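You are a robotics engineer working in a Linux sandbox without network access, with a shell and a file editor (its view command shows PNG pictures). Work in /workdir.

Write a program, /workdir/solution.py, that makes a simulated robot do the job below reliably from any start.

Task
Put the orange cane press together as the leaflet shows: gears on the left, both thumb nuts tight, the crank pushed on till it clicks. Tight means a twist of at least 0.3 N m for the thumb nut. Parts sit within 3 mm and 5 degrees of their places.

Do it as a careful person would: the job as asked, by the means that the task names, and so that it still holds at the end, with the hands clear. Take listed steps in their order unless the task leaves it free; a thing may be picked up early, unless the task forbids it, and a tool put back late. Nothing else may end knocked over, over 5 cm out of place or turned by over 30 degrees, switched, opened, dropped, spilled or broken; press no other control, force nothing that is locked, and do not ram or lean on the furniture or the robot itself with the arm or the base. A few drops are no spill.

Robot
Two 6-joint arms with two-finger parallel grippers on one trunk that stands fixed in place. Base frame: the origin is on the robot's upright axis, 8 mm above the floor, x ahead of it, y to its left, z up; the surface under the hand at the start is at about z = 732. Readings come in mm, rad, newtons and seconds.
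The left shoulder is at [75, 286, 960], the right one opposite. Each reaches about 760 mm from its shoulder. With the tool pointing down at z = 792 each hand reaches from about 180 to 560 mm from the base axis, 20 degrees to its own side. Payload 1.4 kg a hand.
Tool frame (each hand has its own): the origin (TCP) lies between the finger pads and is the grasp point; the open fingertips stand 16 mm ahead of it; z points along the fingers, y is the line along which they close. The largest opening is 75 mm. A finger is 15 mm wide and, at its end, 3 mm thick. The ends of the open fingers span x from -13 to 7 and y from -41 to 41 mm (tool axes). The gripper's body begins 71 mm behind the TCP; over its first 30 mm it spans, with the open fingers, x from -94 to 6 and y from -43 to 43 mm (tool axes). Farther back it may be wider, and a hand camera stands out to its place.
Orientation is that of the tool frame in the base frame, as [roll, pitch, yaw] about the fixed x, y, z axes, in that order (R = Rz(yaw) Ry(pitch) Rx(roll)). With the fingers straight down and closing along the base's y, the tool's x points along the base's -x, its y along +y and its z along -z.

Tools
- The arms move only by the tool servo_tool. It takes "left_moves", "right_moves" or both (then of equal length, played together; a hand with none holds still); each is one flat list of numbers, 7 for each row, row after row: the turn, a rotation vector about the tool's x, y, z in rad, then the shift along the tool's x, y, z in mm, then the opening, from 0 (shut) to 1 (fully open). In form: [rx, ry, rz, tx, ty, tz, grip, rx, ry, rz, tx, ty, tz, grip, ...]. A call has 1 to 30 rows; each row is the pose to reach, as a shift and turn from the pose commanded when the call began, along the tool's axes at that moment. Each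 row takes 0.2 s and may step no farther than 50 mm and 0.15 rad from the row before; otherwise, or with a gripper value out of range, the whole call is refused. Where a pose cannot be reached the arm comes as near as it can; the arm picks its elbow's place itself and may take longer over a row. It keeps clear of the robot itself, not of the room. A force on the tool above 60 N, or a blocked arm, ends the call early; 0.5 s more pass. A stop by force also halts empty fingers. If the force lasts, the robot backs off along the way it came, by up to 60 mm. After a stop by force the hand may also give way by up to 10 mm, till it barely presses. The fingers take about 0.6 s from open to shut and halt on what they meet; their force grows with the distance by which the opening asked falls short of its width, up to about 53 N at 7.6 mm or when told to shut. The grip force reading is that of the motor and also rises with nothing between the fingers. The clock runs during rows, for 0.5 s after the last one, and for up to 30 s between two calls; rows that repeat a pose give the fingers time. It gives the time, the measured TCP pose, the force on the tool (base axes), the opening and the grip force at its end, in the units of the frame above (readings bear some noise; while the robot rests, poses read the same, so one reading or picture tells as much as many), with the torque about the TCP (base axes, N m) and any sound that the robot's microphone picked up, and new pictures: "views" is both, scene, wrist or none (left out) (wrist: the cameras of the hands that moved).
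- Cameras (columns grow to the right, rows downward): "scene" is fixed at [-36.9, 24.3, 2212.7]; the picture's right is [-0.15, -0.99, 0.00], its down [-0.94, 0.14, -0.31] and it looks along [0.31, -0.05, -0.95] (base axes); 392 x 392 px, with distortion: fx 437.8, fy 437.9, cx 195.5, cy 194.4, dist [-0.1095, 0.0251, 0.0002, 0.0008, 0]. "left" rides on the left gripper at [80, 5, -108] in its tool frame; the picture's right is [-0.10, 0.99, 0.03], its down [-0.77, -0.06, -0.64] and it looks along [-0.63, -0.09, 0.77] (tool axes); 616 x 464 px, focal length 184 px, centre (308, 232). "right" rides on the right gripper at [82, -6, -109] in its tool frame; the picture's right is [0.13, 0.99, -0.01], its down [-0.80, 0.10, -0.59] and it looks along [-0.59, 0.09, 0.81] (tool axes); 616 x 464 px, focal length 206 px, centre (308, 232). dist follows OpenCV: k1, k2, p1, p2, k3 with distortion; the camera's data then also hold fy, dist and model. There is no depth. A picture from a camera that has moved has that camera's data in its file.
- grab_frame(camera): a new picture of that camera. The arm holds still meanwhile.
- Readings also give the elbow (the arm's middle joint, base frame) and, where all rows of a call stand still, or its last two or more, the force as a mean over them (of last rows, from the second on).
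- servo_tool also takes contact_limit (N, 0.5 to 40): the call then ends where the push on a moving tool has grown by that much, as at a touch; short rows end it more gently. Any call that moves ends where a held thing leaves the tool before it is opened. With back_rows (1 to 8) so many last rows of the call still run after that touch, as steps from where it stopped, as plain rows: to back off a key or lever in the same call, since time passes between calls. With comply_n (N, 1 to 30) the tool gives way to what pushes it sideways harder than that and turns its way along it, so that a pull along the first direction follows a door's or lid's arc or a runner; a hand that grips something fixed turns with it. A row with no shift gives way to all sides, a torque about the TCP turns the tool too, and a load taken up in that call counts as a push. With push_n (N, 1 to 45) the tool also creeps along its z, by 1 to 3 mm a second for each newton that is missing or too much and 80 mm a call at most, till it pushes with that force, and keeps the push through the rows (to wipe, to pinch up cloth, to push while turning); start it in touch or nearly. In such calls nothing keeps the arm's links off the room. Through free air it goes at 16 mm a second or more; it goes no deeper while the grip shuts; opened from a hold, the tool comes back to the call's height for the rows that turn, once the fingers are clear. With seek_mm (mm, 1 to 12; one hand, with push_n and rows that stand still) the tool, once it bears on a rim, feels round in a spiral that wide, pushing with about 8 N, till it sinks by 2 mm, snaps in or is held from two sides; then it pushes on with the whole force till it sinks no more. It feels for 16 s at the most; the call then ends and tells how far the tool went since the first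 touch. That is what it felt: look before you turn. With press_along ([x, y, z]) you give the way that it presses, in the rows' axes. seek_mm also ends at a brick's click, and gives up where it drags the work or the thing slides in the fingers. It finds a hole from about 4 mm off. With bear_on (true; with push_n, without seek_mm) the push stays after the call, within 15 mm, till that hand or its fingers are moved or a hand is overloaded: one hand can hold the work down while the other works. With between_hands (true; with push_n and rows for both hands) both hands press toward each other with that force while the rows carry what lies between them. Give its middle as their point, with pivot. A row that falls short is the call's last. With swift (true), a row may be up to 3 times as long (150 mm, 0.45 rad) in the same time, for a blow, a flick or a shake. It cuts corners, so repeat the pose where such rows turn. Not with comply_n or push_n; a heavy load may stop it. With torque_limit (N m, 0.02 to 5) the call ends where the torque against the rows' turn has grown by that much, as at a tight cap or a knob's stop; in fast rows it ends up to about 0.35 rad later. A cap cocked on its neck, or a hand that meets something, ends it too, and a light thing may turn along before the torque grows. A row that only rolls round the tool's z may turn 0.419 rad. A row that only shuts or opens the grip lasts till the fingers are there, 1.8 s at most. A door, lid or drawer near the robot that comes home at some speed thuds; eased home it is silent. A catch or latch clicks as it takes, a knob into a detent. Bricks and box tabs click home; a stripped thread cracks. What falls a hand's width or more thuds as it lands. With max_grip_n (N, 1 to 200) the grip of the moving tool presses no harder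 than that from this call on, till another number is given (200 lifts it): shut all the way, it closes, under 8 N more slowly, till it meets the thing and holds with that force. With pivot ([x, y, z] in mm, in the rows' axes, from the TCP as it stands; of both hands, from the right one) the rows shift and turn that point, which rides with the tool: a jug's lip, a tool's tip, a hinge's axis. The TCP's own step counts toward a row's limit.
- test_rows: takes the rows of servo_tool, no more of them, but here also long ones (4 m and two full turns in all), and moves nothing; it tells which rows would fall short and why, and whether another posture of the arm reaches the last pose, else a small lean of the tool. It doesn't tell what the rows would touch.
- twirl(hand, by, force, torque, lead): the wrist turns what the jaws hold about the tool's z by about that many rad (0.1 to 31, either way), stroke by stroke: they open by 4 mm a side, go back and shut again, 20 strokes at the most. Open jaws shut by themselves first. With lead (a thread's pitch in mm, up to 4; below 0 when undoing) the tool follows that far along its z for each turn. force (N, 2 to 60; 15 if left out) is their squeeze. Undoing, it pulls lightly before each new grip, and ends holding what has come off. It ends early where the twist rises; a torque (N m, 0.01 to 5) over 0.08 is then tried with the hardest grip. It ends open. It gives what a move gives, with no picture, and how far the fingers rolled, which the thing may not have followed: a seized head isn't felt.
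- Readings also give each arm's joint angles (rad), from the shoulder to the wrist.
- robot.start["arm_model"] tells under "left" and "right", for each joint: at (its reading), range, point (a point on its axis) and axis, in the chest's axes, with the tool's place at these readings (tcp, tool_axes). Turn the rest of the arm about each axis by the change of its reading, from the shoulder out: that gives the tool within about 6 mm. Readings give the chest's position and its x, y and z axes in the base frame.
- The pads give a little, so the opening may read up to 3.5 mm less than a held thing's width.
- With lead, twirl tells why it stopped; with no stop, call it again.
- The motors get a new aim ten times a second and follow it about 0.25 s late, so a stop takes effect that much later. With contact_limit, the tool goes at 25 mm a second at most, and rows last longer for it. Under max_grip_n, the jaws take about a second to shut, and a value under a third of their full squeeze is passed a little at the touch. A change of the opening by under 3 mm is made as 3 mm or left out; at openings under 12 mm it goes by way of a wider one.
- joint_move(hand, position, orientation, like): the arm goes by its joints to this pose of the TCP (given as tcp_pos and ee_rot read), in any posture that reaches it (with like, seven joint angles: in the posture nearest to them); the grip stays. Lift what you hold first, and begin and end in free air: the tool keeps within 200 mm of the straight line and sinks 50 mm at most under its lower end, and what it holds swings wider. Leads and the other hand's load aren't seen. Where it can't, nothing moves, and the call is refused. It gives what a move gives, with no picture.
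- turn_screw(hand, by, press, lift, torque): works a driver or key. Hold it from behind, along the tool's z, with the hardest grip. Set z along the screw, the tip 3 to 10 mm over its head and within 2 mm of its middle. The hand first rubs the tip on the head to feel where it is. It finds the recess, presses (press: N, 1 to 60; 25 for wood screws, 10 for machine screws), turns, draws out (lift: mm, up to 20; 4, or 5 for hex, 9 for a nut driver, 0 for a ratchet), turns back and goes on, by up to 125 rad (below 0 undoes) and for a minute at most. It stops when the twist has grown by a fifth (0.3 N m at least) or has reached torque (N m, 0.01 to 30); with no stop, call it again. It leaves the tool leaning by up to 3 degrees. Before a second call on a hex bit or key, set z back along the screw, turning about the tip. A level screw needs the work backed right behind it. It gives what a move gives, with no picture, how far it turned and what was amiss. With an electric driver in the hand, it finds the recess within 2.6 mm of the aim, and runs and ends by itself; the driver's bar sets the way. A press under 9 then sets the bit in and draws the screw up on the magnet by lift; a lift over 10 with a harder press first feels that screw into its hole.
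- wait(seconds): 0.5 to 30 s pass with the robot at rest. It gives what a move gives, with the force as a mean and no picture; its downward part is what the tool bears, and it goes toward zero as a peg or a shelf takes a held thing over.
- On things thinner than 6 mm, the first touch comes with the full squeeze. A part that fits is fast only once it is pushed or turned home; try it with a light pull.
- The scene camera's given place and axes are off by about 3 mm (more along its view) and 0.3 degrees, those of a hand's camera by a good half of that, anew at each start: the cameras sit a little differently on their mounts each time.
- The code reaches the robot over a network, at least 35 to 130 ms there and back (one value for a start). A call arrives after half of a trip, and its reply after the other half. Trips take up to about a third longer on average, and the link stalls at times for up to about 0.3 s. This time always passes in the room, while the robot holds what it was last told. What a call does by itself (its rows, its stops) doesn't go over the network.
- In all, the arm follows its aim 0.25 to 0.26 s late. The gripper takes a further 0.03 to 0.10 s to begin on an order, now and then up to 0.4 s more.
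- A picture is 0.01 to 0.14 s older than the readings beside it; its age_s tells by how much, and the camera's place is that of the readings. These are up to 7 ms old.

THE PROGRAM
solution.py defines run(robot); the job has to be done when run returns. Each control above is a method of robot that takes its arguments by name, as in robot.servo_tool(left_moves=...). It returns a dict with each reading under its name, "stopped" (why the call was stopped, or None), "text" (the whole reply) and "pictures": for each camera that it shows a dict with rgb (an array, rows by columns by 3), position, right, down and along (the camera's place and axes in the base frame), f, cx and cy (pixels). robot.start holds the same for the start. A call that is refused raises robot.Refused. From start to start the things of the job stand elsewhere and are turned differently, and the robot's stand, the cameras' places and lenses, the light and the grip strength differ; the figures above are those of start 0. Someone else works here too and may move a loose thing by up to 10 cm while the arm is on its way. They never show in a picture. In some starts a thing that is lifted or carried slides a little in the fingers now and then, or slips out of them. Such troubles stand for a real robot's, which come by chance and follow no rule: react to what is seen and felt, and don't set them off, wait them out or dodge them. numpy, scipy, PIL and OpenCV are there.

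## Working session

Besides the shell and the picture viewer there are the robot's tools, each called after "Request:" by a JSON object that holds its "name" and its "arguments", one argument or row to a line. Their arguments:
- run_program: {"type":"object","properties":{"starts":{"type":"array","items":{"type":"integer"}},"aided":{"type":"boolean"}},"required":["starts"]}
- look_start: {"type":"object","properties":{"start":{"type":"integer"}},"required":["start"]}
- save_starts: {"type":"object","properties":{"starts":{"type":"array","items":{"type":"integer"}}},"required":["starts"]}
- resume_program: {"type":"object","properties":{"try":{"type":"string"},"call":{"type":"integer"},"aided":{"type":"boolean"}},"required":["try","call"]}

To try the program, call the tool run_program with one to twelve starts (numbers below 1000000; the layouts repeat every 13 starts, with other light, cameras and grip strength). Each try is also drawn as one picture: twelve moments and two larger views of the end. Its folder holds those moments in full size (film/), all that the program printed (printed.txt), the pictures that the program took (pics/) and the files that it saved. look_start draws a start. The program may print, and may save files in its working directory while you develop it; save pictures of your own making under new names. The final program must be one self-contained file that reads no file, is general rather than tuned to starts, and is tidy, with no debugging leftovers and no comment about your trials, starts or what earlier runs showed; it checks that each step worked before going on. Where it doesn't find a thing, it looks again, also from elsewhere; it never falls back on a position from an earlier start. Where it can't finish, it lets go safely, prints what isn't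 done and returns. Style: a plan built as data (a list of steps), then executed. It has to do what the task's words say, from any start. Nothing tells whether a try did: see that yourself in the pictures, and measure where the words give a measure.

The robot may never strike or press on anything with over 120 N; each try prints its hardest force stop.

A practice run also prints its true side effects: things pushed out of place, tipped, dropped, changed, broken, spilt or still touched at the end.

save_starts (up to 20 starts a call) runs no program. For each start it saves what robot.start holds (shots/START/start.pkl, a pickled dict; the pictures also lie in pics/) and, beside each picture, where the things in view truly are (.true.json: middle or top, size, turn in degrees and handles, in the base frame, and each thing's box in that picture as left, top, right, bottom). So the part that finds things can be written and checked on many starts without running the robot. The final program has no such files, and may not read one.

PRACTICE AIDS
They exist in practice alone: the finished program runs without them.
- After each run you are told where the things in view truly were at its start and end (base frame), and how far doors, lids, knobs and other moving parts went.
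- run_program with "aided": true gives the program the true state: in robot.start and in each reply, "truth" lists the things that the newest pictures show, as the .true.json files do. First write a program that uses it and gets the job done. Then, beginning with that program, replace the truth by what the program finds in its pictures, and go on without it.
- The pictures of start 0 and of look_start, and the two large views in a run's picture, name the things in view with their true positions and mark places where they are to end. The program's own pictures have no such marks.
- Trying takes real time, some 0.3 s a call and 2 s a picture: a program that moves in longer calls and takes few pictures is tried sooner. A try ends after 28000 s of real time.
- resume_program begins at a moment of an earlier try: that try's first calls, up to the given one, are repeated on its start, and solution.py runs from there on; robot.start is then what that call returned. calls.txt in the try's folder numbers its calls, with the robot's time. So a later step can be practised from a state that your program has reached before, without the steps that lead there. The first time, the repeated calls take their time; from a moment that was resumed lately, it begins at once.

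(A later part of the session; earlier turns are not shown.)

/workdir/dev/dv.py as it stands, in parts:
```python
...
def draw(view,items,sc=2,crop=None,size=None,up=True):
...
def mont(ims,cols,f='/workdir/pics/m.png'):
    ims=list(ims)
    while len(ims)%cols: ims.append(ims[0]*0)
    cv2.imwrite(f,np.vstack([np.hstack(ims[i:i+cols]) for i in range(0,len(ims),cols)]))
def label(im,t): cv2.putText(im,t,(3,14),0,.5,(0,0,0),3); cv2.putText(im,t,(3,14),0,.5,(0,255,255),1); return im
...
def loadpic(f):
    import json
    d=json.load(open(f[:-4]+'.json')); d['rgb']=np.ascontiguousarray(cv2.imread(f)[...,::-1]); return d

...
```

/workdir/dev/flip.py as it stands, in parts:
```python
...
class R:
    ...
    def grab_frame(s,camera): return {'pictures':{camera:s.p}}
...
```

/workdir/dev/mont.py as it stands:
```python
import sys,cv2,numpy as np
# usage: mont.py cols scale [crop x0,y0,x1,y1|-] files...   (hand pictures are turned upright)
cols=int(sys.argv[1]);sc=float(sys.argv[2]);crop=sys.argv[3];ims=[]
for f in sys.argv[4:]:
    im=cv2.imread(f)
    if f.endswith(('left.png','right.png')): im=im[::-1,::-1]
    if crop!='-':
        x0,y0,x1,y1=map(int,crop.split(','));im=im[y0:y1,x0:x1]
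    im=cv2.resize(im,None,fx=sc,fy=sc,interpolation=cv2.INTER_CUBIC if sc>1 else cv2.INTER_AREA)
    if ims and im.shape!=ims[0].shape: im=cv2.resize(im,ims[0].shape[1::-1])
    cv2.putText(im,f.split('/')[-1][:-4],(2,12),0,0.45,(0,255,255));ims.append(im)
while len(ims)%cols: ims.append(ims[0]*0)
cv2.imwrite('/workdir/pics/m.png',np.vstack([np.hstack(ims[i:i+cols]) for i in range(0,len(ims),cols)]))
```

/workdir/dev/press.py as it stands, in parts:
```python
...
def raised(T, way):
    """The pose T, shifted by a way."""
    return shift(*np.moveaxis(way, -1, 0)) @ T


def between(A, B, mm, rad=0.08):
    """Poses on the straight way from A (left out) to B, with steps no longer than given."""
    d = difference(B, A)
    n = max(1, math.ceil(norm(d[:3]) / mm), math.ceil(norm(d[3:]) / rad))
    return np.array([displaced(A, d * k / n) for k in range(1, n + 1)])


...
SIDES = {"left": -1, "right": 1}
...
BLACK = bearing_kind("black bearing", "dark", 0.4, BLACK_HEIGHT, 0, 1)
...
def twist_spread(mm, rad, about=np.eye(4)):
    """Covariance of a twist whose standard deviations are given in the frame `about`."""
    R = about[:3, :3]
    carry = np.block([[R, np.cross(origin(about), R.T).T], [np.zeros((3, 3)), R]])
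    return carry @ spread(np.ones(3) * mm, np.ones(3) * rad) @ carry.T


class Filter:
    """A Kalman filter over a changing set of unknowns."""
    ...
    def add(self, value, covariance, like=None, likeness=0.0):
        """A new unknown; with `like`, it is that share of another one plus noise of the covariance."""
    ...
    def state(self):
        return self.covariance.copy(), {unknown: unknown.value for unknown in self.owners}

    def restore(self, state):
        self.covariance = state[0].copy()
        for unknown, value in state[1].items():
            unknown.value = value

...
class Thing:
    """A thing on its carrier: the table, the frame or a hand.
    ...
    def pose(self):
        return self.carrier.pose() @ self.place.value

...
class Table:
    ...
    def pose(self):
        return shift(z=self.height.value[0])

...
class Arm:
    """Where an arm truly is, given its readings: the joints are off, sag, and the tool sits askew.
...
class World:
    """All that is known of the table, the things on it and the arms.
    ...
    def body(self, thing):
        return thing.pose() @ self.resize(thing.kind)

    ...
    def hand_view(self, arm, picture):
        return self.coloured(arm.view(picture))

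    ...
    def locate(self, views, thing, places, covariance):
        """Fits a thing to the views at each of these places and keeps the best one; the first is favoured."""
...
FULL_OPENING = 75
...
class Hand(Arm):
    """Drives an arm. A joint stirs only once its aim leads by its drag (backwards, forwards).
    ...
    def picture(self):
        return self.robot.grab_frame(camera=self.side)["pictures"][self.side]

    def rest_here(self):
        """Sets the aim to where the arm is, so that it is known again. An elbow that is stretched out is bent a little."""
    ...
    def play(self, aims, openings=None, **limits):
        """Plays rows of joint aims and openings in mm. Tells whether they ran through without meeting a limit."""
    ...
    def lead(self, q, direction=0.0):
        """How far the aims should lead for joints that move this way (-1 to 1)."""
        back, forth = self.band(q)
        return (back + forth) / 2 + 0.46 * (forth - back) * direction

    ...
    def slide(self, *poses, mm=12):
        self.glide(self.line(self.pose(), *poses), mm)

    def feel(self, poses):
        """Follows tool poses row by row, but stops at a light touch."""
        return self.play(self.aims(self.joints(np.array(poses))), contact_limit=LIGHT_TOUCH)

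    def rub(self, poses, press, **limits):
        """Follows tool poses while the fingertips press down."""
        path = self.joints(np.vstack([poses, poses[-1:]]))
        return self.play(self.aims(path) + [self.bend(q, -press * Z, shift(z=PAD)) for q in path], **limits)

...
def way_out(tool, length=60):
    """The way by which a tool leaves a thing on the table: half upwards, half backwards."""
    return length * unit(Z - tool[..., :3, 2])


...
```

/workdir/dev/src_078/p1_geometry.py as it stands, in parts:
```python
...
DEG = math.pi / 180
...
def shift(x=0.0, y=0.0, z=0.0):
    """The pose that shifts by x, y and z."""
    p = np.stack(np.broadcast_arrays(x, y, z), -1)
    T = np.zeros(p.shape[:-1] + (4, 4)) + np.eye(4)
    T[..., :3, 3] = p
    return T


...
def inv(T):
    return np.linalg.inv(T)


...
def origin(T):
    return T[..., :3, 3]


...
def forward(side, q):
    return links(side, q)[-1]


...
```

Request:
{"name": "resume_program", "arguments": {
  "try": "080_start553",
  "call": 417
}}

```text
start 553: the program ran to its end; ended at 1052 s after 4 calls; force stops 0; side effects: cp head is still touched; picture: runs/081_start553/film.png
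truly, at the start (base frame, mm): juice pan middle [386.0, 97.0, 745.0], turned -14.0 degrees; brass bearing middle [310.0, -176.0, 745.0], turned 24.0 degrees; brass bearing middle [455.0, 50.0, 745.0], turned 164.0 degrees; white bearing middle [281.0, 274.0, 756.0], turned -137.0 degrees; white bearing middle [309.0, -282.0, 756.0], turned 104.0 degrees; black bearing middle [521.0, 228.0, 750.0], turned 9.0 degrees; black bearing middle [375.0, 289.0, 750.0], turned -45.0 degrees; green gear roller middle [457.0, -378.0, 768.0], turned 23.0 degrees; blue gear roller middle [523.0, -362.0, 768.0], turned 24.0 degrees; top plate middle [558.0, -79.0, 748.0], turned -85.0 degrees; thumb nut middle [358.0, -18.0, 742.0], turned 153.0 degrees; thumb nut middle [272.0, -123.0, 742.0], turned -135.0 degrees; press crank middle [320.0, -399.0, 745.0], turned 171.0 degrees; roller rest middle [490.0, -370.0, 744.0], turned -65.0 degrees
truly, at the end (base frame, mm): juice pan middle [403.0, -167.0, 757.0], turned -95.0 degrees; brass bearing middle [406.0, -113.0, 787.0], turned 86.0 degrees; white bearing middle [399.0, -221.0, 819.0], turned -94.0 degrees; white bearing middle [406.0, -113.0, 819.0], turned 86.0 degrees; black bearing middle [320.0, 87.0, 753.0], turned -119.0 degrees; black bearing middle [375.0, 289.0, 750.0], turned -45.0 degrees; green gear roller middle [404.0, -160.0, 797.0], turned 176.0 degrees; blue gear roller middle [402.0, -172.0, 840.0], turned 176.0 degrees; top plate middle [558.0, -79.0, 748.0], turned -85.0 degrees; thumb nut middle [358.0, -18.0, 742.0], turned 153.0 degrees; thumb nut middle [272.0, -123.0, 742.0], turned -135.0 degrees; press crank middle [320.0, -399.0, 745.0], turned 171.0 degrees
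{'stopped': None, 'clock': 1049.0, 'left_tcp_pos': [330.0, 78.0, 761.3], 'left_ee_rot': [3.067, 0.733, 0.95], 'left_wrist_force': [0.5, -0.4, -0.2], 'left_mean force': [0.45, 0.06, 0.37], 'left_moment': [0.0, 0.0, 0.02], 'left_gripper_width': 56.4, 'left_finger_force': 0.1, 'left_joint angles': [0.459, 0.623, 0.0, 2.019, 0.545, 0.836, -1.721], 'left_elbow': [216.0, 223.1, 1174.1]}
clock: 1049.0
left_tcp_pos: [330.0, 78.0, 761.3]
left_ee_rot: [3.067, 0.733, 0.95]
left_wrist_force: [0.5, -0.4, -0.2]
left_mean force: [0.45, 0.06, 0.37]
left_moment: [0.0, 0.0, 0.02]
left_gripper_width: 56.4
left_finger_force: 0.1
left_joint angles: [0.459, 0.623, 0.0, 2.019, 0.545, 0.836, -1.721]
left_elbow: [216.0, 223.1, 1174.1]
right_tcp_pos: [158.2, -573.2, 1038.1]
right_ee_rot: [-3.133, 0.258, 1.922]
right_wrist_force: [0.7, -0.7, 1.0]
right_mean force: [1.04, -1.69, 1.23]
right_moment: [-0.01, 0.0, 0.03]
right_gripper_width: 75.0
right_finger_force: 0.1
right_joint angles: [-1.22, 0.023, 0.0, 1.557, 1.304, 1.58, 0.0]
right_elbow: [69.0, -324.0, 1223.9]
left joints allow a turn about the tool's z of: [0.175, -4.014]
chest position: [-0.1, -0.0, 960.2]
chest axes: [[1.0, 0.0, 0.0], [0.0, 1.0, 0.0], [0.0, 0.0, 1.0]]
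clock: 1051.7
left_tcp_pos: [330.0, 78.0, 761.3]
left_ee_rot: [3.067, 0.733, 0.95]
left_wrist_force: [0.0, 0.4, 0.5]
left_mean force: [0.7, -0.25, -0.17]
left_moment: [-0.04, 0.01, -0.02]
left_gripper_width: 56.4
left_finger_force: 0.1
left_joint angles: [0.459, 0.623, 0.0, 2.019, 0.545, 0.836, -1.721]
left_elbow: [216.0, 223.1, 1174.1]
right_tcp_pos: [158.2, -573.2, 1038.1]
right_ee_rot: [-3.133, 0.258, 1.922]
right_wrist_force: [0.9, -1.1, 0.5]
right_mean force: [0.94, -1.72, 1.22]
right_moment: [-0.03, 0.01, 0.02]
right_gripper_width: 75.0
right_finger_force: 0.0
right_joint angles: [-1.22, 0.023, 0.0, 1.557, 1.304, 1.58, 0.0]
right_elbow: [69.0, -324.0, 1223.9]
chest position: [-0.1, -0.0, 960.2]
chest axes: [[1.0, 0.0, 0.0], [0.0, 1.0, 0.0], [0.0, 0.0, 1.0]]
```

```bash
cd /workdir && cp dev/solution_078.py solution.py && wc -l solution.py && ls runs | tail -2
```

```text
2478 solution.py
080_start555
081_start553
```

```bash
cd /workdir/runs/081_start553 && ls pics | tail; L=$(ls pics/*_left.png | tail -1); python3 /workdir/dev/mont.py 2 3 190,130,430,330 ../080_start553/pics/461_left.png $L; sed -n 1,208p /workdir/src/p2_shapes.py | grep -n -A22 "def gripper_shape\|def bearing_shape"
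```

```text
466_left.json
466_left.png
467_scene.json
467_scene.png
469_left.json
469_left.png
139:def bearing_shape(colour, height, cradle_up, cradle_down):
140-    solids = []
141-    cradle = [(0, 6.5), (3.4, 5.4), (5.9, 3.0), (8.4, 0), (14, 0)]
142-    for side in (-1, 1):
143-        solids += [box((side * 14, side * 20), (y * 8.6, y * 12.5), (0, height)) for y in (-1, 1)]
144-        for piece in zip(cradle, cradle[1:]):
145-            outline = [(side * x, z) for x, depth in piece for z in (cradle_down * depth, height - cradle_up * depth)]
146-            solids.append(prism(outline, "y", (-12.5, 12.5)))
147-    return Shape([(colour, solid) for solid in solids], 1.5)
148-
149-
150-def roller_solids(colour, end, at=(0, 0)):
151-    return [("fluted", lathe([(-44, 19), (-41, 22), (41, 22), (44, 19)], "y", at, 20)),
152-            ("steel", lathe([(-end, 5), (1 - end, 6), (87.5, 6)], "y", at, 16)),
153-            (colour, lathe([(74.5, 23.5), (86.5, 23.5)], "y", at, 20))]
154-
155-
156-def rest_solids():
157-    rails = [box((x + side * 16.5, x + side * 22.5), 38, (8, 18)) for x in (-REST_SPACING, REST_SPACING) for side in (-1, 1)]
158-    return [("warm", solid) for solid in [box(68.5, 45.5, (0, 8))] + rails]
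159-
160-
161-def pan_shape():
--
190:def gripper_shape(opening):
191-    """Fingers and gripper body in the tool frame, at an opening in whole mm."""
192-    solids = [box((-84, -4), 43, (-84, -69)), box((-92, 6), opening / 2 + 24, (-71, -58)),
193-              box((-94, -70), 16, (-104, -71)), lathe([(-84, 29), (-190, 29)], "z", (-44, 0), 12)]
194-    tip, neck, root = [(-3, 2, 16), (4, 2, 16)], [(6, 8, -12), (-26, 8, -12)], [(-50, 17, -36), (-50, 24, -58)]
195-    for side in (-1, 1):
196-        for piece in (tip + neck, neck + root + [(6, 24, -58)], root + [(-92, 24, -55), (-92, 24, -58)]):
197-            solids.append(np.array([(x, side * (opening / 2 + y), z) for x, thick, z in piece for y in (0, thick)]))
198-    return Shape([("dark", solid) for solid in solids], 7)
199-
200-
201-def dark_shape(step, *solids):
202-    return Shape([("dark", solid) for solid in solids], step)
203-
204-
205-LINK_SHAPES = (dark_shape(30, box(38, 42, (-35, 300))),
206-               dark_shape(25, box((-35, 60), 45, (-35, 90)), box((0, 275), 32, (28, 92))),
207-               dark_shape(15, box((-30, 105), 36, (-32, 40)), box((40, 108), 32, (40, 100))))
208-SHELF = dark_shape(50, box((-140, 168), 450, (804, 868)), lathe([(862, 45), (2000, 45)], "z", (-60, 0), 8))
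```

View /workdir/pics/m.png

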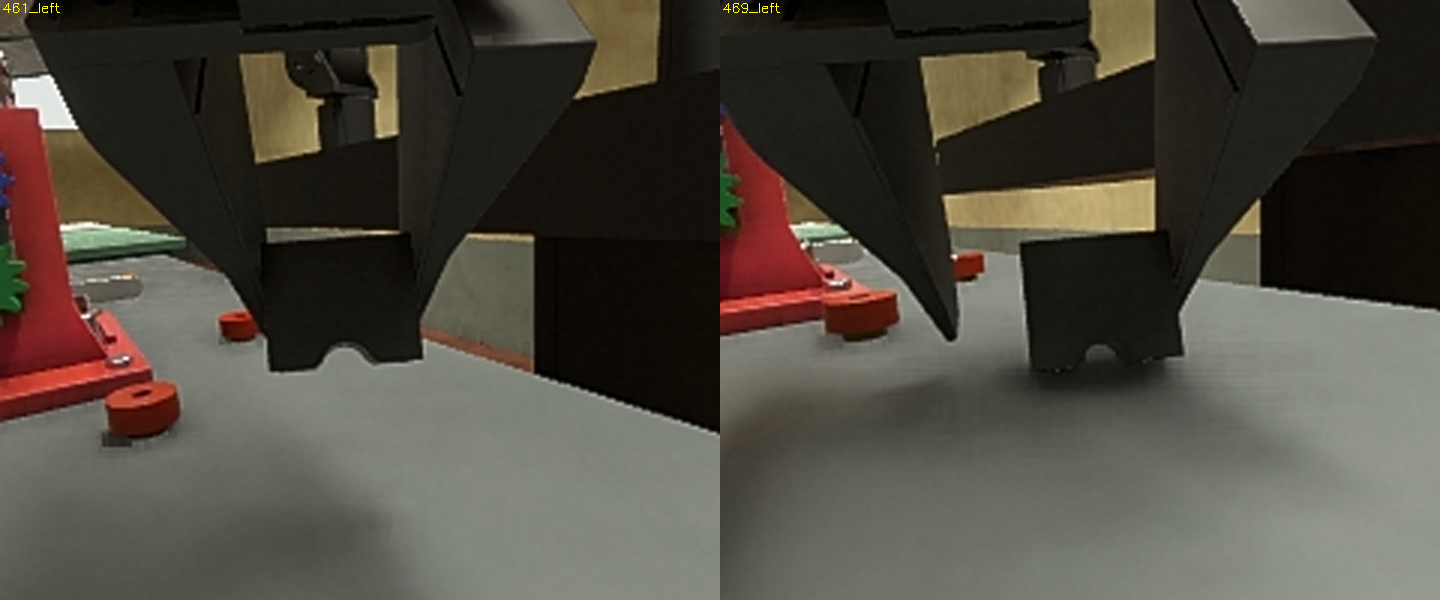

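```bash
cd /workdir && cat src/p6_world.py | sed -n 1,350p
```

```text
# ------------------------------------------------------------------------------------ the world

UNSEEN, FAINT, LIKELY, FAIR, SURE = -1.0, 0.2, 0.36, 0.4, 0.55
NO_DOUBT = -40
CELL = 4
AREA_X, AREA_Y = np.meshgrid(np.arange(120, 1040, CELL), np.arange(-700, 700, CELL), indexing="ij")
TABLE_MIDDLE = dark_shape(50, box((260, 760), 480, (-1, 0)))


def overall(ratings):
    return np.mean([rating for rating in ratings if rating > UNSEEN] or UNSEEN)


def depth_in(region):
    """How far each cell lies inside the region."""
    return CELL * cv2.distanceTransform(region.astype(np.uint8), cv2.DIST_L2, 5)


def around(T, radius):
    return np.hypot(AREA_X - T[0, 3], AREA_Y - T[1, 3]) < radius


def cell(points):
    """Column and row of points in the maps of the table."""
    return (points[..., 1::-1] - (AREA_Y[0, 0], AREA_X[0, 0])) / CELL


def stencil(points):
    """A filter that answers where the plan of these points is filled and its surroundings are not."""
    half = int(np.abs(points[:, :2]).max() / CELL) + 7
    cells = np.round(points[:, 1::-1] / CELL).astype(np.int32) + half
    filled = np.zeros((2 * half + 1,) * 2)
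    filled[cells[:, 1], cells[:, 0]] = 1
    around = np.abs(depth_in(1 - cv2.fillConvexPoly(0 * filled, cv2.convexHull(cells), 1)) - 14) < 7
    return filled / filled.sum() - 0.8 * around / around.sum()


class World:
    """All that is known of the table, the things on it and the arms.

    The map `odds` tells where parts are likely to lie, and `trust` is lowered where the pictures have misled or may do so.
    """

    def __init__(self, belief, arms, scene_picture):
        self.belief, self.arms = belief, arms
        self.table = Table(belief)
        self.size = belief.add([1.0], spread(0.04))
        self.scene_camera = belief.add(camera_pose(scene_picture), twist_spread((2.5, 2.5, 5), 0.3 * DEG))
        self.things, self.frame = [], None
        self.table_top = np.ones(AREA_X.shape, np.uint8)
        self.odds, self.trust = np.ones(AREA_X.shape), np.ones(AREA_X.shape)

    @property
    def scale(self):
        return self.size.value[0]

    def sized(self, T, power=1):
        """A pose of the design at the size of this press."""
        return scaling(self.scale**power) @ T @ scaling(self.scale**-power)

    def resize(self, kind):
        return scaling(self.scale if kind.scaled else 1)

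    def body(self, thing):
        return thing.pose() @ self.resize(thing.kind)

    def scene_view(self, picture):
        stances = [(arm, arm.q, arm.width) for arm in self.arms]

        def blockers():
            return [(SHELF, np.eye(4), 5)] + [(shape, T, 10) for arm, q, width in stances for shape, T in arm.bodies(q, width)]

        return self.coloured(View(picture, lambda: self.scene_camera.value, [self.scene_camera], blockers))

    def hand_view(self, arm, picture):
        return self.coloured(arm.view(picture))

    def coloured(self, view):
        view.learn_colours(view.cover([(TABLE_MIDDLE, self.table.pose())]) & self.open_pixels(view))
        return view

    def open_pixels(self, view):
        """The pixels that neither the robot nor a known thing fills."""
        bodies = [body[:2] for body in view.blockers()] + [(thing.kind.bulk, self.body(thing)) for thing in self.things]
        return 1 - cv2.dilate(view.cover(bodies), np.ones((3, 3)))

    def blockers(self, view, subject):
        """What may hide the subject, as (shape, pose in the camera, margin)."""
        things = [(thing.kind.shape, self.body(thing), 0.3) for thing in self.things if thing is not subject]
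        return [(shape, inv(view.pose()) @ T, margin) for shape, T, margin in view.blockers() + things]

    def observe(self, view, thing, least=LIKELY):
        """Fits a thing to a view and gives the fit's rating. Learns from the fit if it is at least that good."""
        def in_camera():
            return inv(view.pose()) @ thing.pose()

        shape, C, resize, bodies = thing.kind.shape, in_camera(), scaling(self.scale), self.blockers(view, thing)
        outline = Outline(view, shape, C @ resize, bodies, 250)
        if outline.share(C @ resize) < 0.12:
            return UNSEEN
        slope = self.belief.slope(lambda: np.r_[untwist(inv(C) @ in_camera()), math.log(self.scale)],
                                  view.unknowns + thing.unknowns() + [self.size])
        prior = slope @ self.belief.covariance @ slope.T + spread([0.1 + 0.15 / outline.pixels_per_mm] * 3,
                                                                  [0.15 / shape.radius] * 3, 0.3 / shape.radius / outline.pixels_per_mm)
        rough = search(lambda v, mm: outline.rate(C @ twist(v) @ resize, blur_for(mm * outline.pixels_per_mm)),
                       prior[:6, :6], shape.radius)
        edges = Outline(view, shape, C @ twist(rough) @ resize, bodies, 900).edges * np.array([self.scale] * 2 + [1] * 3)[:, None]
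        if len(edges) < 12:
            return UNSEEN
        change, posterior = fit_edges(view, edges, C, np.r_[rough, 0], prior)
        fitted = C @ twist(change[:6]) @ scaling(self.scale * (1 + change[6]))
        outline = Outline(view, shape, fitted, bodies, 400)
        if change @ inv(prior) @ change > 60 or not outline.share(fitted):
            return 0.0
        rating = outline.verdict(fitted, shaded=thing.carrier in self.arms)
        if rating >= least:
            self.belief.learn(slope, prior, change, posterior)
        return rating

    def slid(self, views, thing, slack):
        """The twist of a thing, within about the slack, that suits all the views together."""
        outlines, poses = [], [inv(view.pose()) @ thing.pose() for view in views]
        for view, C in zip(views, poses):
            outlines.append(Outline(view, thing.kind.shape, C @ scaling(self.scale), self.blockers(view, thing), 200))

        def rate(twists, mm):
            return sum(outline.rate(C @ twist(twists) @ scaling(self.scale), blur_for(mm * outline.pixels_per_mm))
                       for outline, C in zip(outlines, poses))

        return twist(search(rate, slack, thing.kind.shape.radius, 500))

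    def best_fit(self, views, thing, allow, always=0):
        """Fits a thing after allowing for multiples of some error; a larger one has to pay by a better rating.

        Those over `always` are tried only in doubt. Tells whether any fit was good.
        """
        start, best, found = self.belief.state(), -np.inf, None
        for multiple, price in ((0, 0.0), (8, 0.035), (18, 0.07)):
            if multiple <= always or UNSEEN < best < SURE:
                self.belief.restore(start)
                allow(multiple)
                ratings = [self.observe(view, thing, FAIR) for view in views]
                if overall(ratings) - price > best:
                    best, found = overall(ratings) - price, self.belief.state() if max(ratings) >= FAIR else None
        self.belief.restore(found or start)
        return found is not None

    def track(self, views, thing, slack):
        """Fits a thing that may have slid."""
        def allow(multiple):
            if multiple:
                thing.place.value = thing.place.value @ self.slid(views, thing, multiple**2 * slack)
            self.belief.loosen(thing.place, (9 if multiple else 1) * slack)

        return self.best_fit(views, thing, allow, 8)

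    def case_for_flip(self, view, thing):
        """How many pixels of edge speak for a thing being the other way up, going by the edges that only one way shows."""
        pixels, gains = [], []
        for flip in (thing.kind.flip, np.eye(4)):
            C = inv(view.pose()) @ self.body(thing) @ flip
            outline = Outline(view, thing.kind.shape, C, self.blockers(view, thing), 5000)
            if not outline.share(C):
                return 0.0
            uv, hits = outline.hits(C)
            pixels.append(uv)
            gains.append((hits - 0.25) * outline.edge_weights * outline.length)
        apart = norm(pixels[0][:, None] - pixels[1]) > 2.5
        return gains[0] @ apart.all(1) - gains[1] @ apart.all(0)

    def proves_flipped(self, view, thing):
        """Adds a view to the doubt about which way up a thing is. Tells whether it is now taken to be the other way."""
        if thing.kind.flip is None:
            return False
        doubt = thing.doubt + self.case_for_flip(view, thing)
        thing.doubt = max(-abs(doubt), NO_DOUBT)
        if doubt > 0:
            flip = self.sized(thing.kind.flip)
            place = thing.place.value @ flip
            if thing.carrier is self.table:
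                place[2, 3] -= apply(place, self.scale * thing.kind.shape.corners)[:, 2].min()
                self.belief.reset(thing.place, place, self.lying(place))
            else:
                thing.home, thing.grip = thing.home @ flip, flip @ thing.grip
                self.belief.reset(thing.place, place, twist_spread(1.5, 0.03))
        return doubt > 0

    def take_bearings(self, view, arm):
        """Learns where an arm is from how its camera sees the frame."""
        self.best_fit([view], self.frame, lambda multiple: self.belief.loosen(arm.offsets, spread([0.06 * DEG * multiple] * 6)))

    def top_view(self, views, masks, colour, height):
        """How much the views agree that the colour is there, for each cell at a height over the table."""
        cells = np.dstack([AREA_X, AREA_Y, np.full(AREA_X.shape, height)])
        total, count = 0.0, 0.3
        for view, mask in zip(views, masks):
            points = apply(inv(view.pose()) @ self.table.pose(), cells)
            uv = view.project(points)
            seen = sample(mask, uv) * (points[..., 2] > 50)
            total += seen * (1 - view.colour("table", uv) if colour == "other" else 1 + view.colour(colour, uv)) / 2
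            count += seen
        return total / count

    def find_table_top(self, views):
        """The table top is its large patches of grey with the gaps closed; the leaflet hides a far corner.

        Its dim parts may be missed, so parts are looked for beyond it too.
        """
        grey = self.top_view(views, [self.open_pixels(view) for view in views], "table", 0) > 0.45
        grey = cv2.morphologyEx(grey.astype(np.uint8), cv2.MORPH_OPEN, np.ones((7, 7)))
        _, patches = cv2.connectedComponents(grey)
        sizes = grey * np.bincount(patches.ravel())[patches]
        near = patches[(depth_in(sizes < sizes.max()) < 160) & (sizes > (100 / CELL)**2)]
        grey = np.isin(patches, near).astype(np.uint8)
        hull = cv2.fillConvexPoly(0 * grey, cv2.convexHull(cv2.findNonZero(grey)), 1)
        far = AREA_X > origin(self.frame.pose())[0]
        self.table_top = hull & (~far | (depth_in(depth_in(1 - grey) < 150) > 160))
        in_reach = np.any([around(shift(*arm_base(side)), 820) for side in SIDES], 0) & (far | (hull > 0))
        self.odds = in_reach * np.where(depth_in(self.table_top) < 25, 0.65, 1)
        leaflet = self.discover(views, LEAFLET, (depth_in(1 - self.table_top) > 40) & far)
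        if leaflet:
            self.trust[depth_in(1 - self.footprint(leaflet)) < 45] *= 0.7

    def footprint(self, thing):
        corners = cell(apply(self.body(thing), thing.kind.bulk.corners)).round().astype(np.int32)
        return cv2.fillConvexPoly(np.zeros(AREA_X.shape, np.uint8), cv2.convexHull(corners), 1)

    def likely_places(self, views, masks, kind, trust, rests):
        """(merit, trust, pose) of the places at which the plan of a thing matches the top views, best first."""
        found = []
        for rest in map(self.sized, rests):
            shape, T = kind.shape, rest @ self.resize(kind)
            points, _, colours = shape.faces
            layers = [("other", shape.skin)] + [(name, points[colours == name]) for name in np.setdiff1d(colours, PLAIN)]
            layers = [(name, apply(T, points)[apply(T, points)[:, 2] < 60]) for name, points in layers]
            tops = [self.top_view(views, masks, name, points[:, 2].mean()) for name, points in layers]
            for yaw in np.arange(0, max(kind.period, 0.1), 15 * DEG) - kind.period / 2:
                merit = (trust > 0) * np.mean([cv2.filter2D(top, -1, stencil(apply(turn("z", yaw), points)))
                                               for top, (_, points) in zip(tops, layers)], 0)
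                peaks = trust * merit * (merit == cv2.dilate(merit, np.ones((13, 13))))
                for i in zip(*np.unravel_index(np.argpartition(-peaks, 4, axis=None)[:4], peaks.shape)):
                    if peaks[i] > 0:
                        found.append((merit[i], trust[i], shift(AREA_X[i], AREA_Y[i]) @ turn("z", yaw) @ rest))
        return sorted(found, key=lambda place: -place[0] * place[1])

    def sightings(self, views, masks, kind, T):
        """(outline, pose in the camera, weight) for each view that should show a thing at the pose T on the table."""
        shape, seen = kind.shape, []
        for view, mask in zip(views, masks):
            C = inv(view.pose()) @ self.table.pose() @ T @ self.resize(kind)
            middle = apply(C, [shape.centre])
            if middle[0, 2] > 50 and (shape.radius > 150 or view.contains(view.project(middle))[0]):
                outline = Outline(view, shape, C, (), 100, mask)
                seen.append((outline, C, min(1, 2 * outline.pixels_per_mm)))
        whole = 0.3 + sum(weight * (0.25 + 0.75 * outline.share(C)) for outline, C, weight in seen)
        return [(outline, C, weight / whole) for outline, C, weight in seen]

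    def rater(self, views, masks, kind, T):
        """A function that rates twists of the pose T, about the table's axes, in all views."""
        seen, rest = self.sightings(views, masks, kind, T), shift(*-origin(T)) @ T @ self.resize(kind)

        def rate(twists, mm):
            return sum((weight * outline.rate(C @ inv(rest) @ twist(twists) @ rest, blur_for(mm * outline.pixels_per_mm))
                        for outline, C, weight in seen), np.zeros(len(twists)))

        return rate

    def best_place(self, views, kind, trust, rests):
        """The rating and the pose of what looks most like a thing of this kind that isn't known yet.

        Faint edges count as well if they fit closely, as a white thing in glare shows no others.
        The rating is weighed with the map of trust; it is below 0 if there is not even a faint likeness.
        """
        masks = [self.open_pixels(view) for view in views]
        slack = 3 + 0.04 * kind.shape.radius
        best, place = -np.inf, None
        for count, (merit, trusted, T) in enumerate(self.likely_places(views, masks, kind, trust, rests)):
            if count >= (20 if best > SURE else 80):
                break
            T = displaced(T, search(self.rater(views, masks, kind, T), spread(slack, slack, 0, 0, 0, 0.1), kind.shape.radius, 60))
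            seen = [(outline, C, weight) for outline, C, weight in self.sightings(views, masks, kind, T) if outline.share(C)]
            bold = sum(weight * outline.rate(C[None], 1)[0] for outline, C, weight in seen)
            faint = sum(weight * outline.share(C) * outline.verdict(C) for outline, C, weight in seen)
            rating = merit / 2 + max(bold, 1.6 * faint - 0.2)
            rating = trusted * rating if rating > FAINT else rating - FAINT
            if rating > best:
                best, place = rating, T
        return best, place

    def discover(self, views, kind, trust, least=0, rests=None):
        rating, place = self.best_place(views, kind, trust, rests or kind.rests)
        if rating <= least:
            return None
        self.things.append(Thing(kind, self.table, self.belief.add(place, self.lying(place))))
        return self.things[-1]

    def locate(self, views, thing, places, covariance):
        """Fits a thing to the views at each of these places and keeps the best one; the first is favoured."""
        def tried(place, least=np.inf):
            self.belief.reset(thing.place, place, covariance(place))
            return overall([self.observe(view, thing, least) for view in views])

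        ratings = [tried(place) + 0.06 * (k == 0) for k, place in enumerate(places)]
        return tried(places[np.argmax(ratings) if max(ratings) >= LIKELY else 0], LIKELY)

    def confirm(self, view, thing):
        """Looks for a thing at its place and, if in doubt, around it. Gives the rating of the better find."""
        kind, old = thing.kind, thing.place.value
        self.belief.loosen(thing.place, self.lying(old, 3, 0.08))
        rating = UNSEEN if thing.has_fallen else self.observe(view, thing, SURE)
        if rating < SURE:
            self.things.remove(thing)
            places = [self.best_place([view], kind, around(old, 130), [rest])[1] for rest in kind.rests + kind.falls]
            self.things.append(thing)
            rating = self.locate([view], thing, [old] + [place for place in places if place is not None], self.lying)
            thing.doubt *= round(old[:3, 2] @ thing.place.value[:3, 2])
        if rating >= LIKELY:
            self.proves_flipped(view, thing)
        return rating

    def loose_things(self):
        return [thing for thing in self.things if thing.kind.grips and thing.carrier is self.table]

    def distrust(self, T, factor):
        self.trust[around(T, 30)] *= factor

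    def forget(self, thing):
        self.things.remove(thing)
        self.belief.remove(thing.place)

    def hand_over(self, thing, carrier, place, covariance):
        thing.carrier = carrier
        self.belief.reset(thing.place, place, covariance)

    def find(self, kind):
        return [thing for thing in self.things if thing.kind is kind]

    def find_rest(self, views):
        """The rollers hide most of their rest, so it is looked for beside each of them."""
        masks = [self.open_pixels(view) for view in views]
        places = [roller.place.value @ shift(side * REST_SPACING, 0, -roller.place.value[2, 3])
                  for roller in self.find(GREEN) + self.find(BLUE) for side in (-1, 1)]
        if places:
            place = max(places, key=lambda T: self.rater(views, masks, REST, T)(np.zeros((1, 6)), 8)[0])
            self.things.append(Thing(REST, self.table, self.belief.add(place, self.lying(place))))

    @staticmethod
    def lying(T, mm=5.0, rad=0.12):
        """Covariance of a thing that lies on the table at about the pose T."""
        return twist_spread((mm, mm, mm * (0.04 + 0.006 * T[2, 3])), (rad / 40, rad / 40, rad), inv(T) @ shift(*origin(T)))
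```

```bash
cd /workdir && cat > dev/probe553.py <<'EOF'
from press import *
class P:
    def __init__(s,r):
        s.r=r; s.Refused=r.Refused; s.start=dict(r.start,pictures={c:r.grab_frame(camera=c)['pictures'][c] for c in ('left','right')})
    def __getattr__(s,n):
        def f(**k):
            o=getattr(s.r,n)(**k)
            t=[x for x in o.get('truth') or () if 'black' in x['name']]
            print(n,o.get('stopped'),o.get('left_tcp_pos'),o.get('left_gripper_width'),o.get('left_wrist_force'),[(x['centre'],x['yaw'],x['tilt']) for x in t] if o.get('pictures') else '',[l for l in o['text'].split('\n') if 'heard' in l])
            return o
        return f
def run(robot):
    robot=P(robot); b=Filter(); h,o=[Hand(robot,s,b) for s in SIDES]; h.partner=o; o.partner=h
    h.rest_here(); h.play([h.q+h.lead(h.q)]*2)
    T=h.pose(np.delete(robot.start['left_joint angles'],2))
    h.slide(raised(T,way_out(T))); h.picture()
    h.slide(raised(T,8*Z)); h.feel(between(h.pose(),T,2)); h.picture()
    h.rub(np.array([T]*4),5); h.picture()
    h.play([h.aim]*4,FULL_OPENING); h.picture()
    h.slide(raised(T,way_out(T))); h.picture()
EOF
printf "import sys; sys.path.insert(0,'/workdir/dev')\nfrom probe553 import run\n" > solution.py; cmp dev/press.py dev/solution_078.py; grep -l "not where it was\|is gone" runs/07*/printed.txt runs/08*/printed.txt | wc -l; ls -d runs/07* runs/08* | wc -l
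```

```text
18
59
```

Request:
{"name": "resume_program", "arguments": {
  "try": "080_start553",
  "call": 417,
  "aided": true
}}

```text
start 553: the program ran to its end; ended at 1063 s after 15 calls; force stops 0; side effects: none; picture: runs/082_start553/film.png
truly, at the start (base frame, mm): juice pan middle [386.0, 97.0, 745.0], turned -14.0 degrees; brass bearing middle [310.0, -176.0, 745.0], turned 24.0 degrees; brass bearing middle [455.0, 50.0, 745.0], turned 164.0 degrees; white bearing middle [281.0, 274.0, 756.0], turned -137.0 degrees; white bearing middle [309.0, -282.0, 756.0], turned 104.0 degrees; black bearing middle [521.0, 228.0, 750.0], turned 9.0 degrees; black bearing middle [375.0, 289.0, 750.0], turned -45.0 degrees; green gear roller middle [457.0, -378.0, 768.0], turned 23.0 degrees; blue gear roller middle [523.0, -362.0, 768.0], turned 24.0 degrees; top plate middle [558.0, -79.0, 748.0], turned -85.0 degrees; thumb nut middle [358.0, -18.0, 742.0], turned 153.0 degrees; thumb nut middle [272.0, -123.0, 742.0], turned -135.0 degrees; press crank middle [320.0, -399.0, 745.0], turned 171.0 degrees; roller rest middle [490.0, -370.0, 744.0], turned -65.0 degrees
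truly, at the end (base frame, mm): juice pan middle [403.0, -167.0, 757.0], turned -95.0 degrees; brass bearing middle [406.0, -113.0, 787.0], turned 86.0 degrees; white bearing middle [399.0, -221.0, 819.0], turned -94.0 degrees; white bearing middle [406.0, -113.0, 819.0], turned 86.0 degrees; black bearing middle [326.0, 96.0, 750.0], turned -119.0 degrees; black bearing middle [375.0, 289.0, 750.0], turned -45.0 degrees; green gear roller middle [404.0, -160.0, 797.0], turned 176.0 degrees; blue gear roller middle [402.0, -172.0, 840.0], turned 176.0 degrees; top plate middle [558.0, -79.0, 748.0], turned -85.0 degrees; thumb nut middle [358.0, -18.0, 742.0], turned 153.0 degrees; thumb nut middle [272.0, -123.0, 742.0], turned -135.0 degrees; press crank middle [320.0, -399.0, 745.0], turned 171.0 degrees
joint_move None [330.0, 78.3, 761.4] 56.4 [-0.8, 0.5, 0.4]  []
servo_tool None [330.1, 78.4, 761.4] 56.4 [0.2, 0.2, 0.2]  []
servo_tool None [340.4, 97.1, 816.0] 56.4 [2.0, -0.2, -2.0]  []
grab_frame None None None None [([329.0, 104.0, 808.0], -120.0, 19), ([375.0, 289.0, 750.0], -45.0, 0)] []
servo_tool None [326.8, 80.4, 767.3] 56.4 [-0.9, 0.8, 0.8]  []
servo_tool None [331.0, 78.6, 761.1] 56.4 [-1.9, 0.9, 0.7]  []
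grab_frame None None None None [([321.0, 88.0, 753.0], -120.0, 19), ([375.0, 289.0, 750.0], -45.0, 0)] []
servo_tool None [329.7, 83.7, 757.4] 56.4 [-1.0, -0.5, 0.8]  []
grab_frame None None None None [([326.0, 96.0, 750.0], -119.0, 0), ([375.0, 289.0, 750.0], -45.0, 0)] []
servo_tool None [329.6, 84.0, 757.3] 75.0 [-1.7, 0.3, 1.3]  []
grab_frame None None None None [([326.0, 96.0, 750.0], -119.0, 0), ([375.0, 289.0, 750.0], -45.0, 0)] []
servo_tool None [339.8, 98.6, 815.9] 75.0 [0.2, -0.8, -0.2]  []
grab_frame None None None None [([326.0, 96.0, 750.0], -119.0, 0), ([375.0, 289.0, 750.0], -45.0, 0)] []
```

```bash
cd /workdir && cp dev/solution_078.py solution.py
```

```text
(no output)
```

```bash
cd /workdir && cmp solution.py dev/solution_078.py && echo same; grep -h "grip 0 ->" runs/0[4-7]*/log.txt | awk '{print int($NF)}' | sort -n | uniq -c | tr '\n' ';'; echo; grep -n "NUT_WIDTH\b.*=\|BLACK_HEIGHT.*=" src/p2_shapes.py; cat src/p5_filter.py | sed -n 60,209p; ls runs/082_start553/pics | grep png | tail -8; cat dev/dv.py
```

```text
same
     41 0;      9 1;    112 2;      2 3;     10 6;     40 7;      2 8;      1 11;      3 12;      3 14;      8 15;     10 16;      3 22;    100 23;     94 24;    252 25;    223 26;    526 27;    343 28;    355 29;     51 30;      1 36;      4 37;      6 38;     23 40;     18 41;     20 42;      5 43;     44 44;     10 45;
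118:BRASS_HEIGHT, WHITE_HEIGHT, BLACK_HEIGHT = 22, 46.2, 33.8
122:PLATE_THICKNESS, NUT_HEIGHT, NUT_WIDTH, HUB_LENGTH = 8, 17, 29, 20

    def state(self):
        return self.covariance.copy(), {unknown: unknown.value for unknown in self.owners}

    def restore(self, state):
        self.covariance = state[0].copy()
        for unknown, value in state[1].items():
            unknown.value = value

    def slope(self, measure, unknowns):
        """How a measure changes with all that is estimated, given the unknowns it depends on."""
        level = measure()
        slope = np.zeros((len(level), len(self.owners)))
        for unknown in set(unknowns):
            value = unknown.value
            for column, step in zip(np.flatnonzero(self.rows(unknown)), 1e-5 * np.eye(unknown.size)):
                unknown.value = unknown.changed(step)
                slope[:, column] = (measure() - level) / 1e-5
                unknown.value = value
        return slope

    def learn(self, slope, prior, change, posterior):
        """Takes in that a measure with this prior covariance was found changed, with that posterior."""
        gain = self.covariance @ slope.T @ inv(prior)
        self.covariance -= gain @ (prior - posterior) @ gain.T
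        self.covariance = (self.covariance + self.covariance.T) / 2
        for unknown in set(self.owners):
            unknown.value = unknown.changed((gain @ change)[self.rows(unknown)])


class Thing:
    """A thing on its carrier: the table, the frame or a hand.

    It was last taken from `home` by `grip`, and left in the frame from `last_hold`.
    `doubt` sums up what speaks for its being the other way up.
    """

    def __init__(self, kind, carrier, place):
        self.kind, self.carrier, self.place = kind, carrier, place
        self.fitted = self.amiss = self.has_fallen = False
        self.refits, self.doubt = 0, 0.0
        self.home = self.grip = self.last_hold = None

    def pose(self):
        return self.carrier.pose() @ self.place.value

    def unknowns(self):
        return self.carrier.unknowns() + [self.place]


class Table:
    def __init__(self, belief):
        self.height = belief.add([738.0], spread(10))

    def pose(self):
        return shift(z=self.height.value[0])

    def unknowns(self):
        return [self.height]


def camera_pose(picture):
    T = shift(*picture["position"])
    u, _, vt = np.linalg.svd(np.array([picture["right"], picture["down"], picture["along"]]).T)
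    T[:3, :3] = u @ vt
    return T


def gravity_load(q):
    """The joints' loads by the arm's own weight, in proportion."""
    slope = q[..., 1] + q[..., 2] - math.pi / 2
    wrist = 1.25 * np.cos(slope + q[..., 3]) * (0.074 + 0.06 * np.sin(q[..., 4]))
    elbow = wrist + 0.55 * np.cos(slope) + 0.135 * np.sin(slope)
    return np.stack(np.broadcast_arrays(0, elbow + 1.05 * np.sin(q[..., 1]), elbow, wrist, 0, 0), -1)


class Arm:
    """Where an arm truly is, given its readings: the joints are off, sag, and the tool sits askew.

    What that leaves unexplained is `stray`; it holds near the pose of the last picture and fades with the way.
    """
    STRAY = twist_spread(1.0, 0.3 * DEG)

    def __init__(self, side, belief, reading, picture):
        self.side, self.belief, self.partner = side, belief, None
        self.take(reading)
        self.offsets = belief.add(np.zeros(6), spread([0.025] * 6))
        self.sag = belief.add(np.zeros(6), spread(0, 0.015, 0.015, 0.03, 0, 0))
        self.skew = belief.add(np.eye(4), twist_spread(2, 0.035))
        self.lens = lens = inv(forward(side, self.q)) @ camera_pose(picture)
        self.bracket = belief.add(lens, twist_spread(1.3, 0.2 * DEG))
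        self.stray, self.stray_q, self.old_strays = belief.add(np.zeros(6), self.STRAY), self.q, []
        stalk_end = apply(lens, box(5, 5, (-18, -8)))
        self.camera_shape = dark_shape(8, apply(lens, box(13, 13, (-24, 1))), np.vstack([stalk_end, box((-20, -15), 5, (-123, -112))]))

    def take(self, reading):
        T = shift(*reading[self.side + "_tcp_pos"])
        T[:3, :3] = Rotation.from_euler("xyz", reading[self.side + "_ee_rot"]).as_matrix()
        self.q = refined(self.side, np.delete(reading[self.side + "_joint angles"], 2), T)
        self.width = reading[self.side + "_gripper_width"]

    def likeness(self, q):
        return np.exp(-norm((q - self.stray_q) * (1, 1, 1, 0.5, 0.5, 0.3)) / 0.5)

    def true_joints(self, q):
        return q + self.offsets.value + self.sag.value * gravity_load(q)

    def tool_error(self, q):
        return self.skew.value @ twist(self.likeness(q)[..., None] * self.stray.value)

    def pose(self, q=None):
        q = self.q if q is None else q
        return forward(self.side, self.true_joints(q)) @ self.tool_error(q)

    def joints(self, T, rounds=3):
        """The readings at which the tool truly has the pose T."""
        q = inverse(self.side, T)
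        for _ in range(rounds):
            q = inverse(self.side, T @ inv(self.tool_error(q))) + q - self.true_joints(q)
        return q

    def unknowns(self):
        return [self.offsets, self.sag, self.skew, self.stray]

    def bodies(self, q, width):
        tool = self.pose(q)
        return [(gripper_shape(round(width)), tool), (self.camera_shape, tool),
                *zip(LINK_SHAPES, links(self.side, self.true_joints(q)))]

    def forget_views(self):
        while self.old_strays:
            self.belief.remove(self.old_strays.pop())

    def view(self, picture):
        """The view of a picture that this hand's camera has just taken."""
        self.q = refined(self.side, self.q, camera_pose(picture) @ inv(self.lens))
        self.old_strays.append(self.stray)
        q, width, q_other, width_other = self.q, self.width, self.partner.q, self.partner.width
        likeness = min(self.likeness(q), 0.97)
        stray = self.belief.add(likeness * self.stray.value, (1 - likeness**2) * self.STRAY, self.stray, likeness)
        self.stray, self.stray_q = stray, q

        def tool():
            return forward(self.side, self.true_joints(q)) @ self.skew.value @ twist(stray.value)

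        def blockers():
            others = [(*body, margin) for body, margin in zip(self.partner.bodies(q_other, width_other), (2, 8, 8, 8, 8))]
            return [(gripper_shape(round(width)), tool(), 1.5), (SHELF, np.eye(4), 5)] + others

        return View(picture, lambda: tool() @ self.bracket.value, self.unknowns() + [self.bracket], blockers)
467_left.png
468_right.png
472_left.png
475_left.png
477_left.png
479_left.png
481_left.png
import types,io,press,pickle,glob,time,sys,os
os.environ['OPENBLAS_NUM_THREADS']='1'
from press import *
np.set_printoptions(precision=2,suppress=True,linewidth=200)
def draw(view,items,sc=2,crop=None,size=None,up=True):
    im=cv2.resize((255*(view.rgb[...,::-1]/255.)**0.8).astype(np.uint8),None,fx=sc,fy=sc,interpolation=cv2.INTER_CUBIC); first=None
    for k,it in enumerate(items):
        sh,T=it[:2]; C=inv(view.pose())@T; e=sh.edges_seen(origin(inv(C)),2000); P=apply(C,e[:,0])
        if len(it)>2 and isinstance(it[2],list): P=P[in_sight(np.zeros(3),P,it[2])]
        uv=view.project(P); uv=uv[(P[:,2]>10)&view.contains(uv)]
        if first is None: first=uv
        for p in uv: cv2.circle(im,tuple(np.round(((p+.5)*sc-.5)*16).astype(int)),12,(255,0,255) if k==0 else (255,255,0),-1,cv2.LINE_AA,4)
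    if crop and len(first):
        c=(first.min(0)+first.max(0))/2; r=max((first.max(0)-first.min(0)).max()/2+crop,25)
        im=cv2.warpAffine(im,np.array([[1,0,(r-c[0])*sc],[0,1,(r-c[1])*sc]]),(int(2*r*sc),)*2)
    if size: im=cv2.resize(im,size,interpolation=cv2.INTER_AREA)
    return np.ascontiguousarray(im[::-1,::-1]) if view.distortion is None and up else im
def mont(ims,cols,f='/workdir/pics/m.png'):
    ims=list(ims)
    while len(ims)%cols: ims.append(ims[0]*0)
    cv2.imwrite(f,np.vstack([np.hstack(ims[i:i+cols]) for i in range(0,len(ims),cols)]))
def label(im,t): cv2.putText(im,t,(3,14),0,.5,(0,0,0),3); cv2.putText(im,t,(3,14),0,.5,(0,255,255),1); return im
def centre(w,t): return apply(w.body(t),[t.kind.shape.centre])[0]
def terr(w,t,truth):
    c=centre(w,t); m=[x for x in truth if t.kind.name in x['name']]
    if not m: return None,None
    x=min(m,key=lambda x:norm(c-x['centre'])); return c-x['centre'],(heading(t.pose())/DEG-x['yaw']+45)%90-45

class Pk(pickle.Pickler):
    def persistent_id(s,o):
        if isinstance(o,Kind): return o.name
        if isinstance(o,types.SimpleNamespace) or type(o).__name__=='Proxy': return 'robot'
def save(o,f): Pk(open(f,'wb')).dump(o)
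def load(f,robot=None):
    u=pickle.Unpickler(open(f,'rb')); K={k.name:k for k in vars(press).values() if isinstance(k,Kind)}; K['robot']=robot
    class U(pickle.Unpickler):
        def persistent_load(s,n): return K[n]
    o=U(open(f,'rb')).load(); w=o[0] if isinstance(o,tuple) else o; W=getattr(w,'world',w)
    if not hasattr(W.arms[0],'partner'):
        W.arms[0].partner,W.arms[1].partner=W.arms[::-1]
        for a in W.arms: a.tried=[]
        for t in W.things: t.home=t.grip=None
        if W is not w: w.out=[w.busy] if w.busy else []
    if not hasattr(W,'trust'): W.trust=np.ones(AREA_X.shape)
    for t in W.things:
        if not hasattr(t,'doubt'): t.doubt=-40*t.pose()[2,2]
        if not hasattr(t,'amiss'): t.amiss=False; t.overshoot=0.
        if not hasattr(t,'refits'): t.refits=0; t.last_hold=None
    return o
def loadpic(f):
    import json
    d=json.load(open(f[:-4]+'.json')); d['rgb']=np.ascontiguousarray(cv2.imread(f)[...,::-1]); return d

def heading(T):
    return math.atan2(T[1, 0], T[0, 0])
```

```bash
cd /workdir/dev && cat > hang.py <<'EOF'
from dv import *
def reading(side,q,w):
    T=forward(side,q); return {side+'_tcp_pos':origin(T),side+'_ee_rot':Rotation.from_matrix(T[:3,:3]).as_euler('xyz'),side+'_joint angles':np.insert(q,2,0),side+'_gripper_width':w}
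R='/workdir/runs/082_start553/pics/'
b=Filter()
rl={'left_tcp_pos':[330.0,78.0,761.3],'left_ee_rot':[3.067,0.733,0.95],'left_joint angles':[0.459,0.623,0.0,2.019,0.545,0.836,-1.721],'left_gripper_width':56.4}
rr={'right_tcp_pos':[158.2,-573.2,1038.1],'right_ee_rot':[-3.133,0.258,1.922],'right_joint angles':[-1.22,0.023,0.0,1.557,1.304,1.58,0.0],'right_gripper_width':75}
L=Arm('left',b,rl,loadpic(R+'467_left.png')); Rr=Arm('right',b,rr,loadpic(R+'468_right.png')); L.partner=Rr; Rr.partner=L
W=World(b,[L,Rr],loadpic('/workdir/runs/080_start553/pics/000_scene.png'))
L.width=36.4; v=W.hand_view(L,loadpic('/workdir/runs/080_start553/pics/461_left.png'))
t=Thing(BLACK,L,b.add(np.eye(4),twist_spread(1,.1))); W.things.append(t)
cands=[inv(g) for g,w,c in BLACK.grips if w==40 and 10<math.acos((L.pose()@inv(g))[2,2])/DEG<28]
print(len(cands),W.locate([v],t,cands,lambda p:twist_spread(3,.08)),W.scale)
ims=[draw(v,[(t.kind.shape,W.body(t))],3,crop=50,size=(400,400))]
held=t.place.value; st=b.state()
for f,w in (('472',56.4),('481',75)):
    L.width=w; v=W.hand_view(L,loadpic(R+f+'_left.png')); d=(w-36.4)/2
    for y in (-d,d):
        s=b.state(); t0=time.time()
        r=W.locate([v],t,[shift(y=y)@held],lambda p:twist_spread(1.5,.05)); print(f,y,r,time.time()-t0)
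        ims.append(label(draw(v,[(t.kind.shape,W.body(t))],3,crop=50,size=(400,400)),f'{f} {r:.2f}')); b.restore(s)
mont(ims,3)
EOF
python3 hang.py; grep -n -A12 "^def shift\|^def raised\|^def between" ../src/p1_geometry.py
```

```text
12 0.7902384693580868 0.948904215525538
472 -10.0 0.7830283211992219 0.0949709415435791
472 10.0 0.28198068604899645 0.07114052772521973
481 -19.3 0.17144673436067015 0.09256196022033691
481 19.3 0.12175289718987314 0.07300853729248047
37:def shift(x=0.0, y=0.0, z=0.0):
38-    """The pose that shifts by x, y and z."""
39-    p = np.stack(np.broadcast_arrays(x, y, z), -1)
40-    T = np.zeros(p.shape[:-1] + (4, 4)) + np.eye(4)
41-    T[..., :3, 3] = p
42-    return T
43-
44-
45-def turn(axis, angle):
46-    """The pose that turns about the axis "x", "y" or "z"."""
47-    i, j = {"x": (1, 2), "y": (2, 0), "z": (0, 1)}[axis]
48-    T = np.zeros(np.shape(angle) + (4, 4)) + np.eye(4)
49-    T[..., i, i] = T[..., j, j] = np.cos(angle)
--
94:def raised(T, way):
95-    """The pose T, shifted by a way."""
96-    return shift(*np.moveaxis(way, -1, 0)) @ T
97-
98-
99:def between(A, B, mm, rad=0.08):
100-    """Poses on the straight way from A (left out) to B, with steps no longer than given."""
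101-    d = difference(B, A)
102-    n = max(1, math.ceil(norm(d[:3]) / mm), math.ceil(norm(d[3:]) / rad))
103-    return np.array([displaced(A, d * k / n) for k in range(1, n + 1)])
104-
105-
106-def grid(*axes):
107-    """All combinations of the values, one array for each axis."""
108-    return [a.ravel() for a in np.meshgrid(*axes, indexing="ij")]
109-
110-
111-# ----------------------------------------------------------------------------------- kinematics
```

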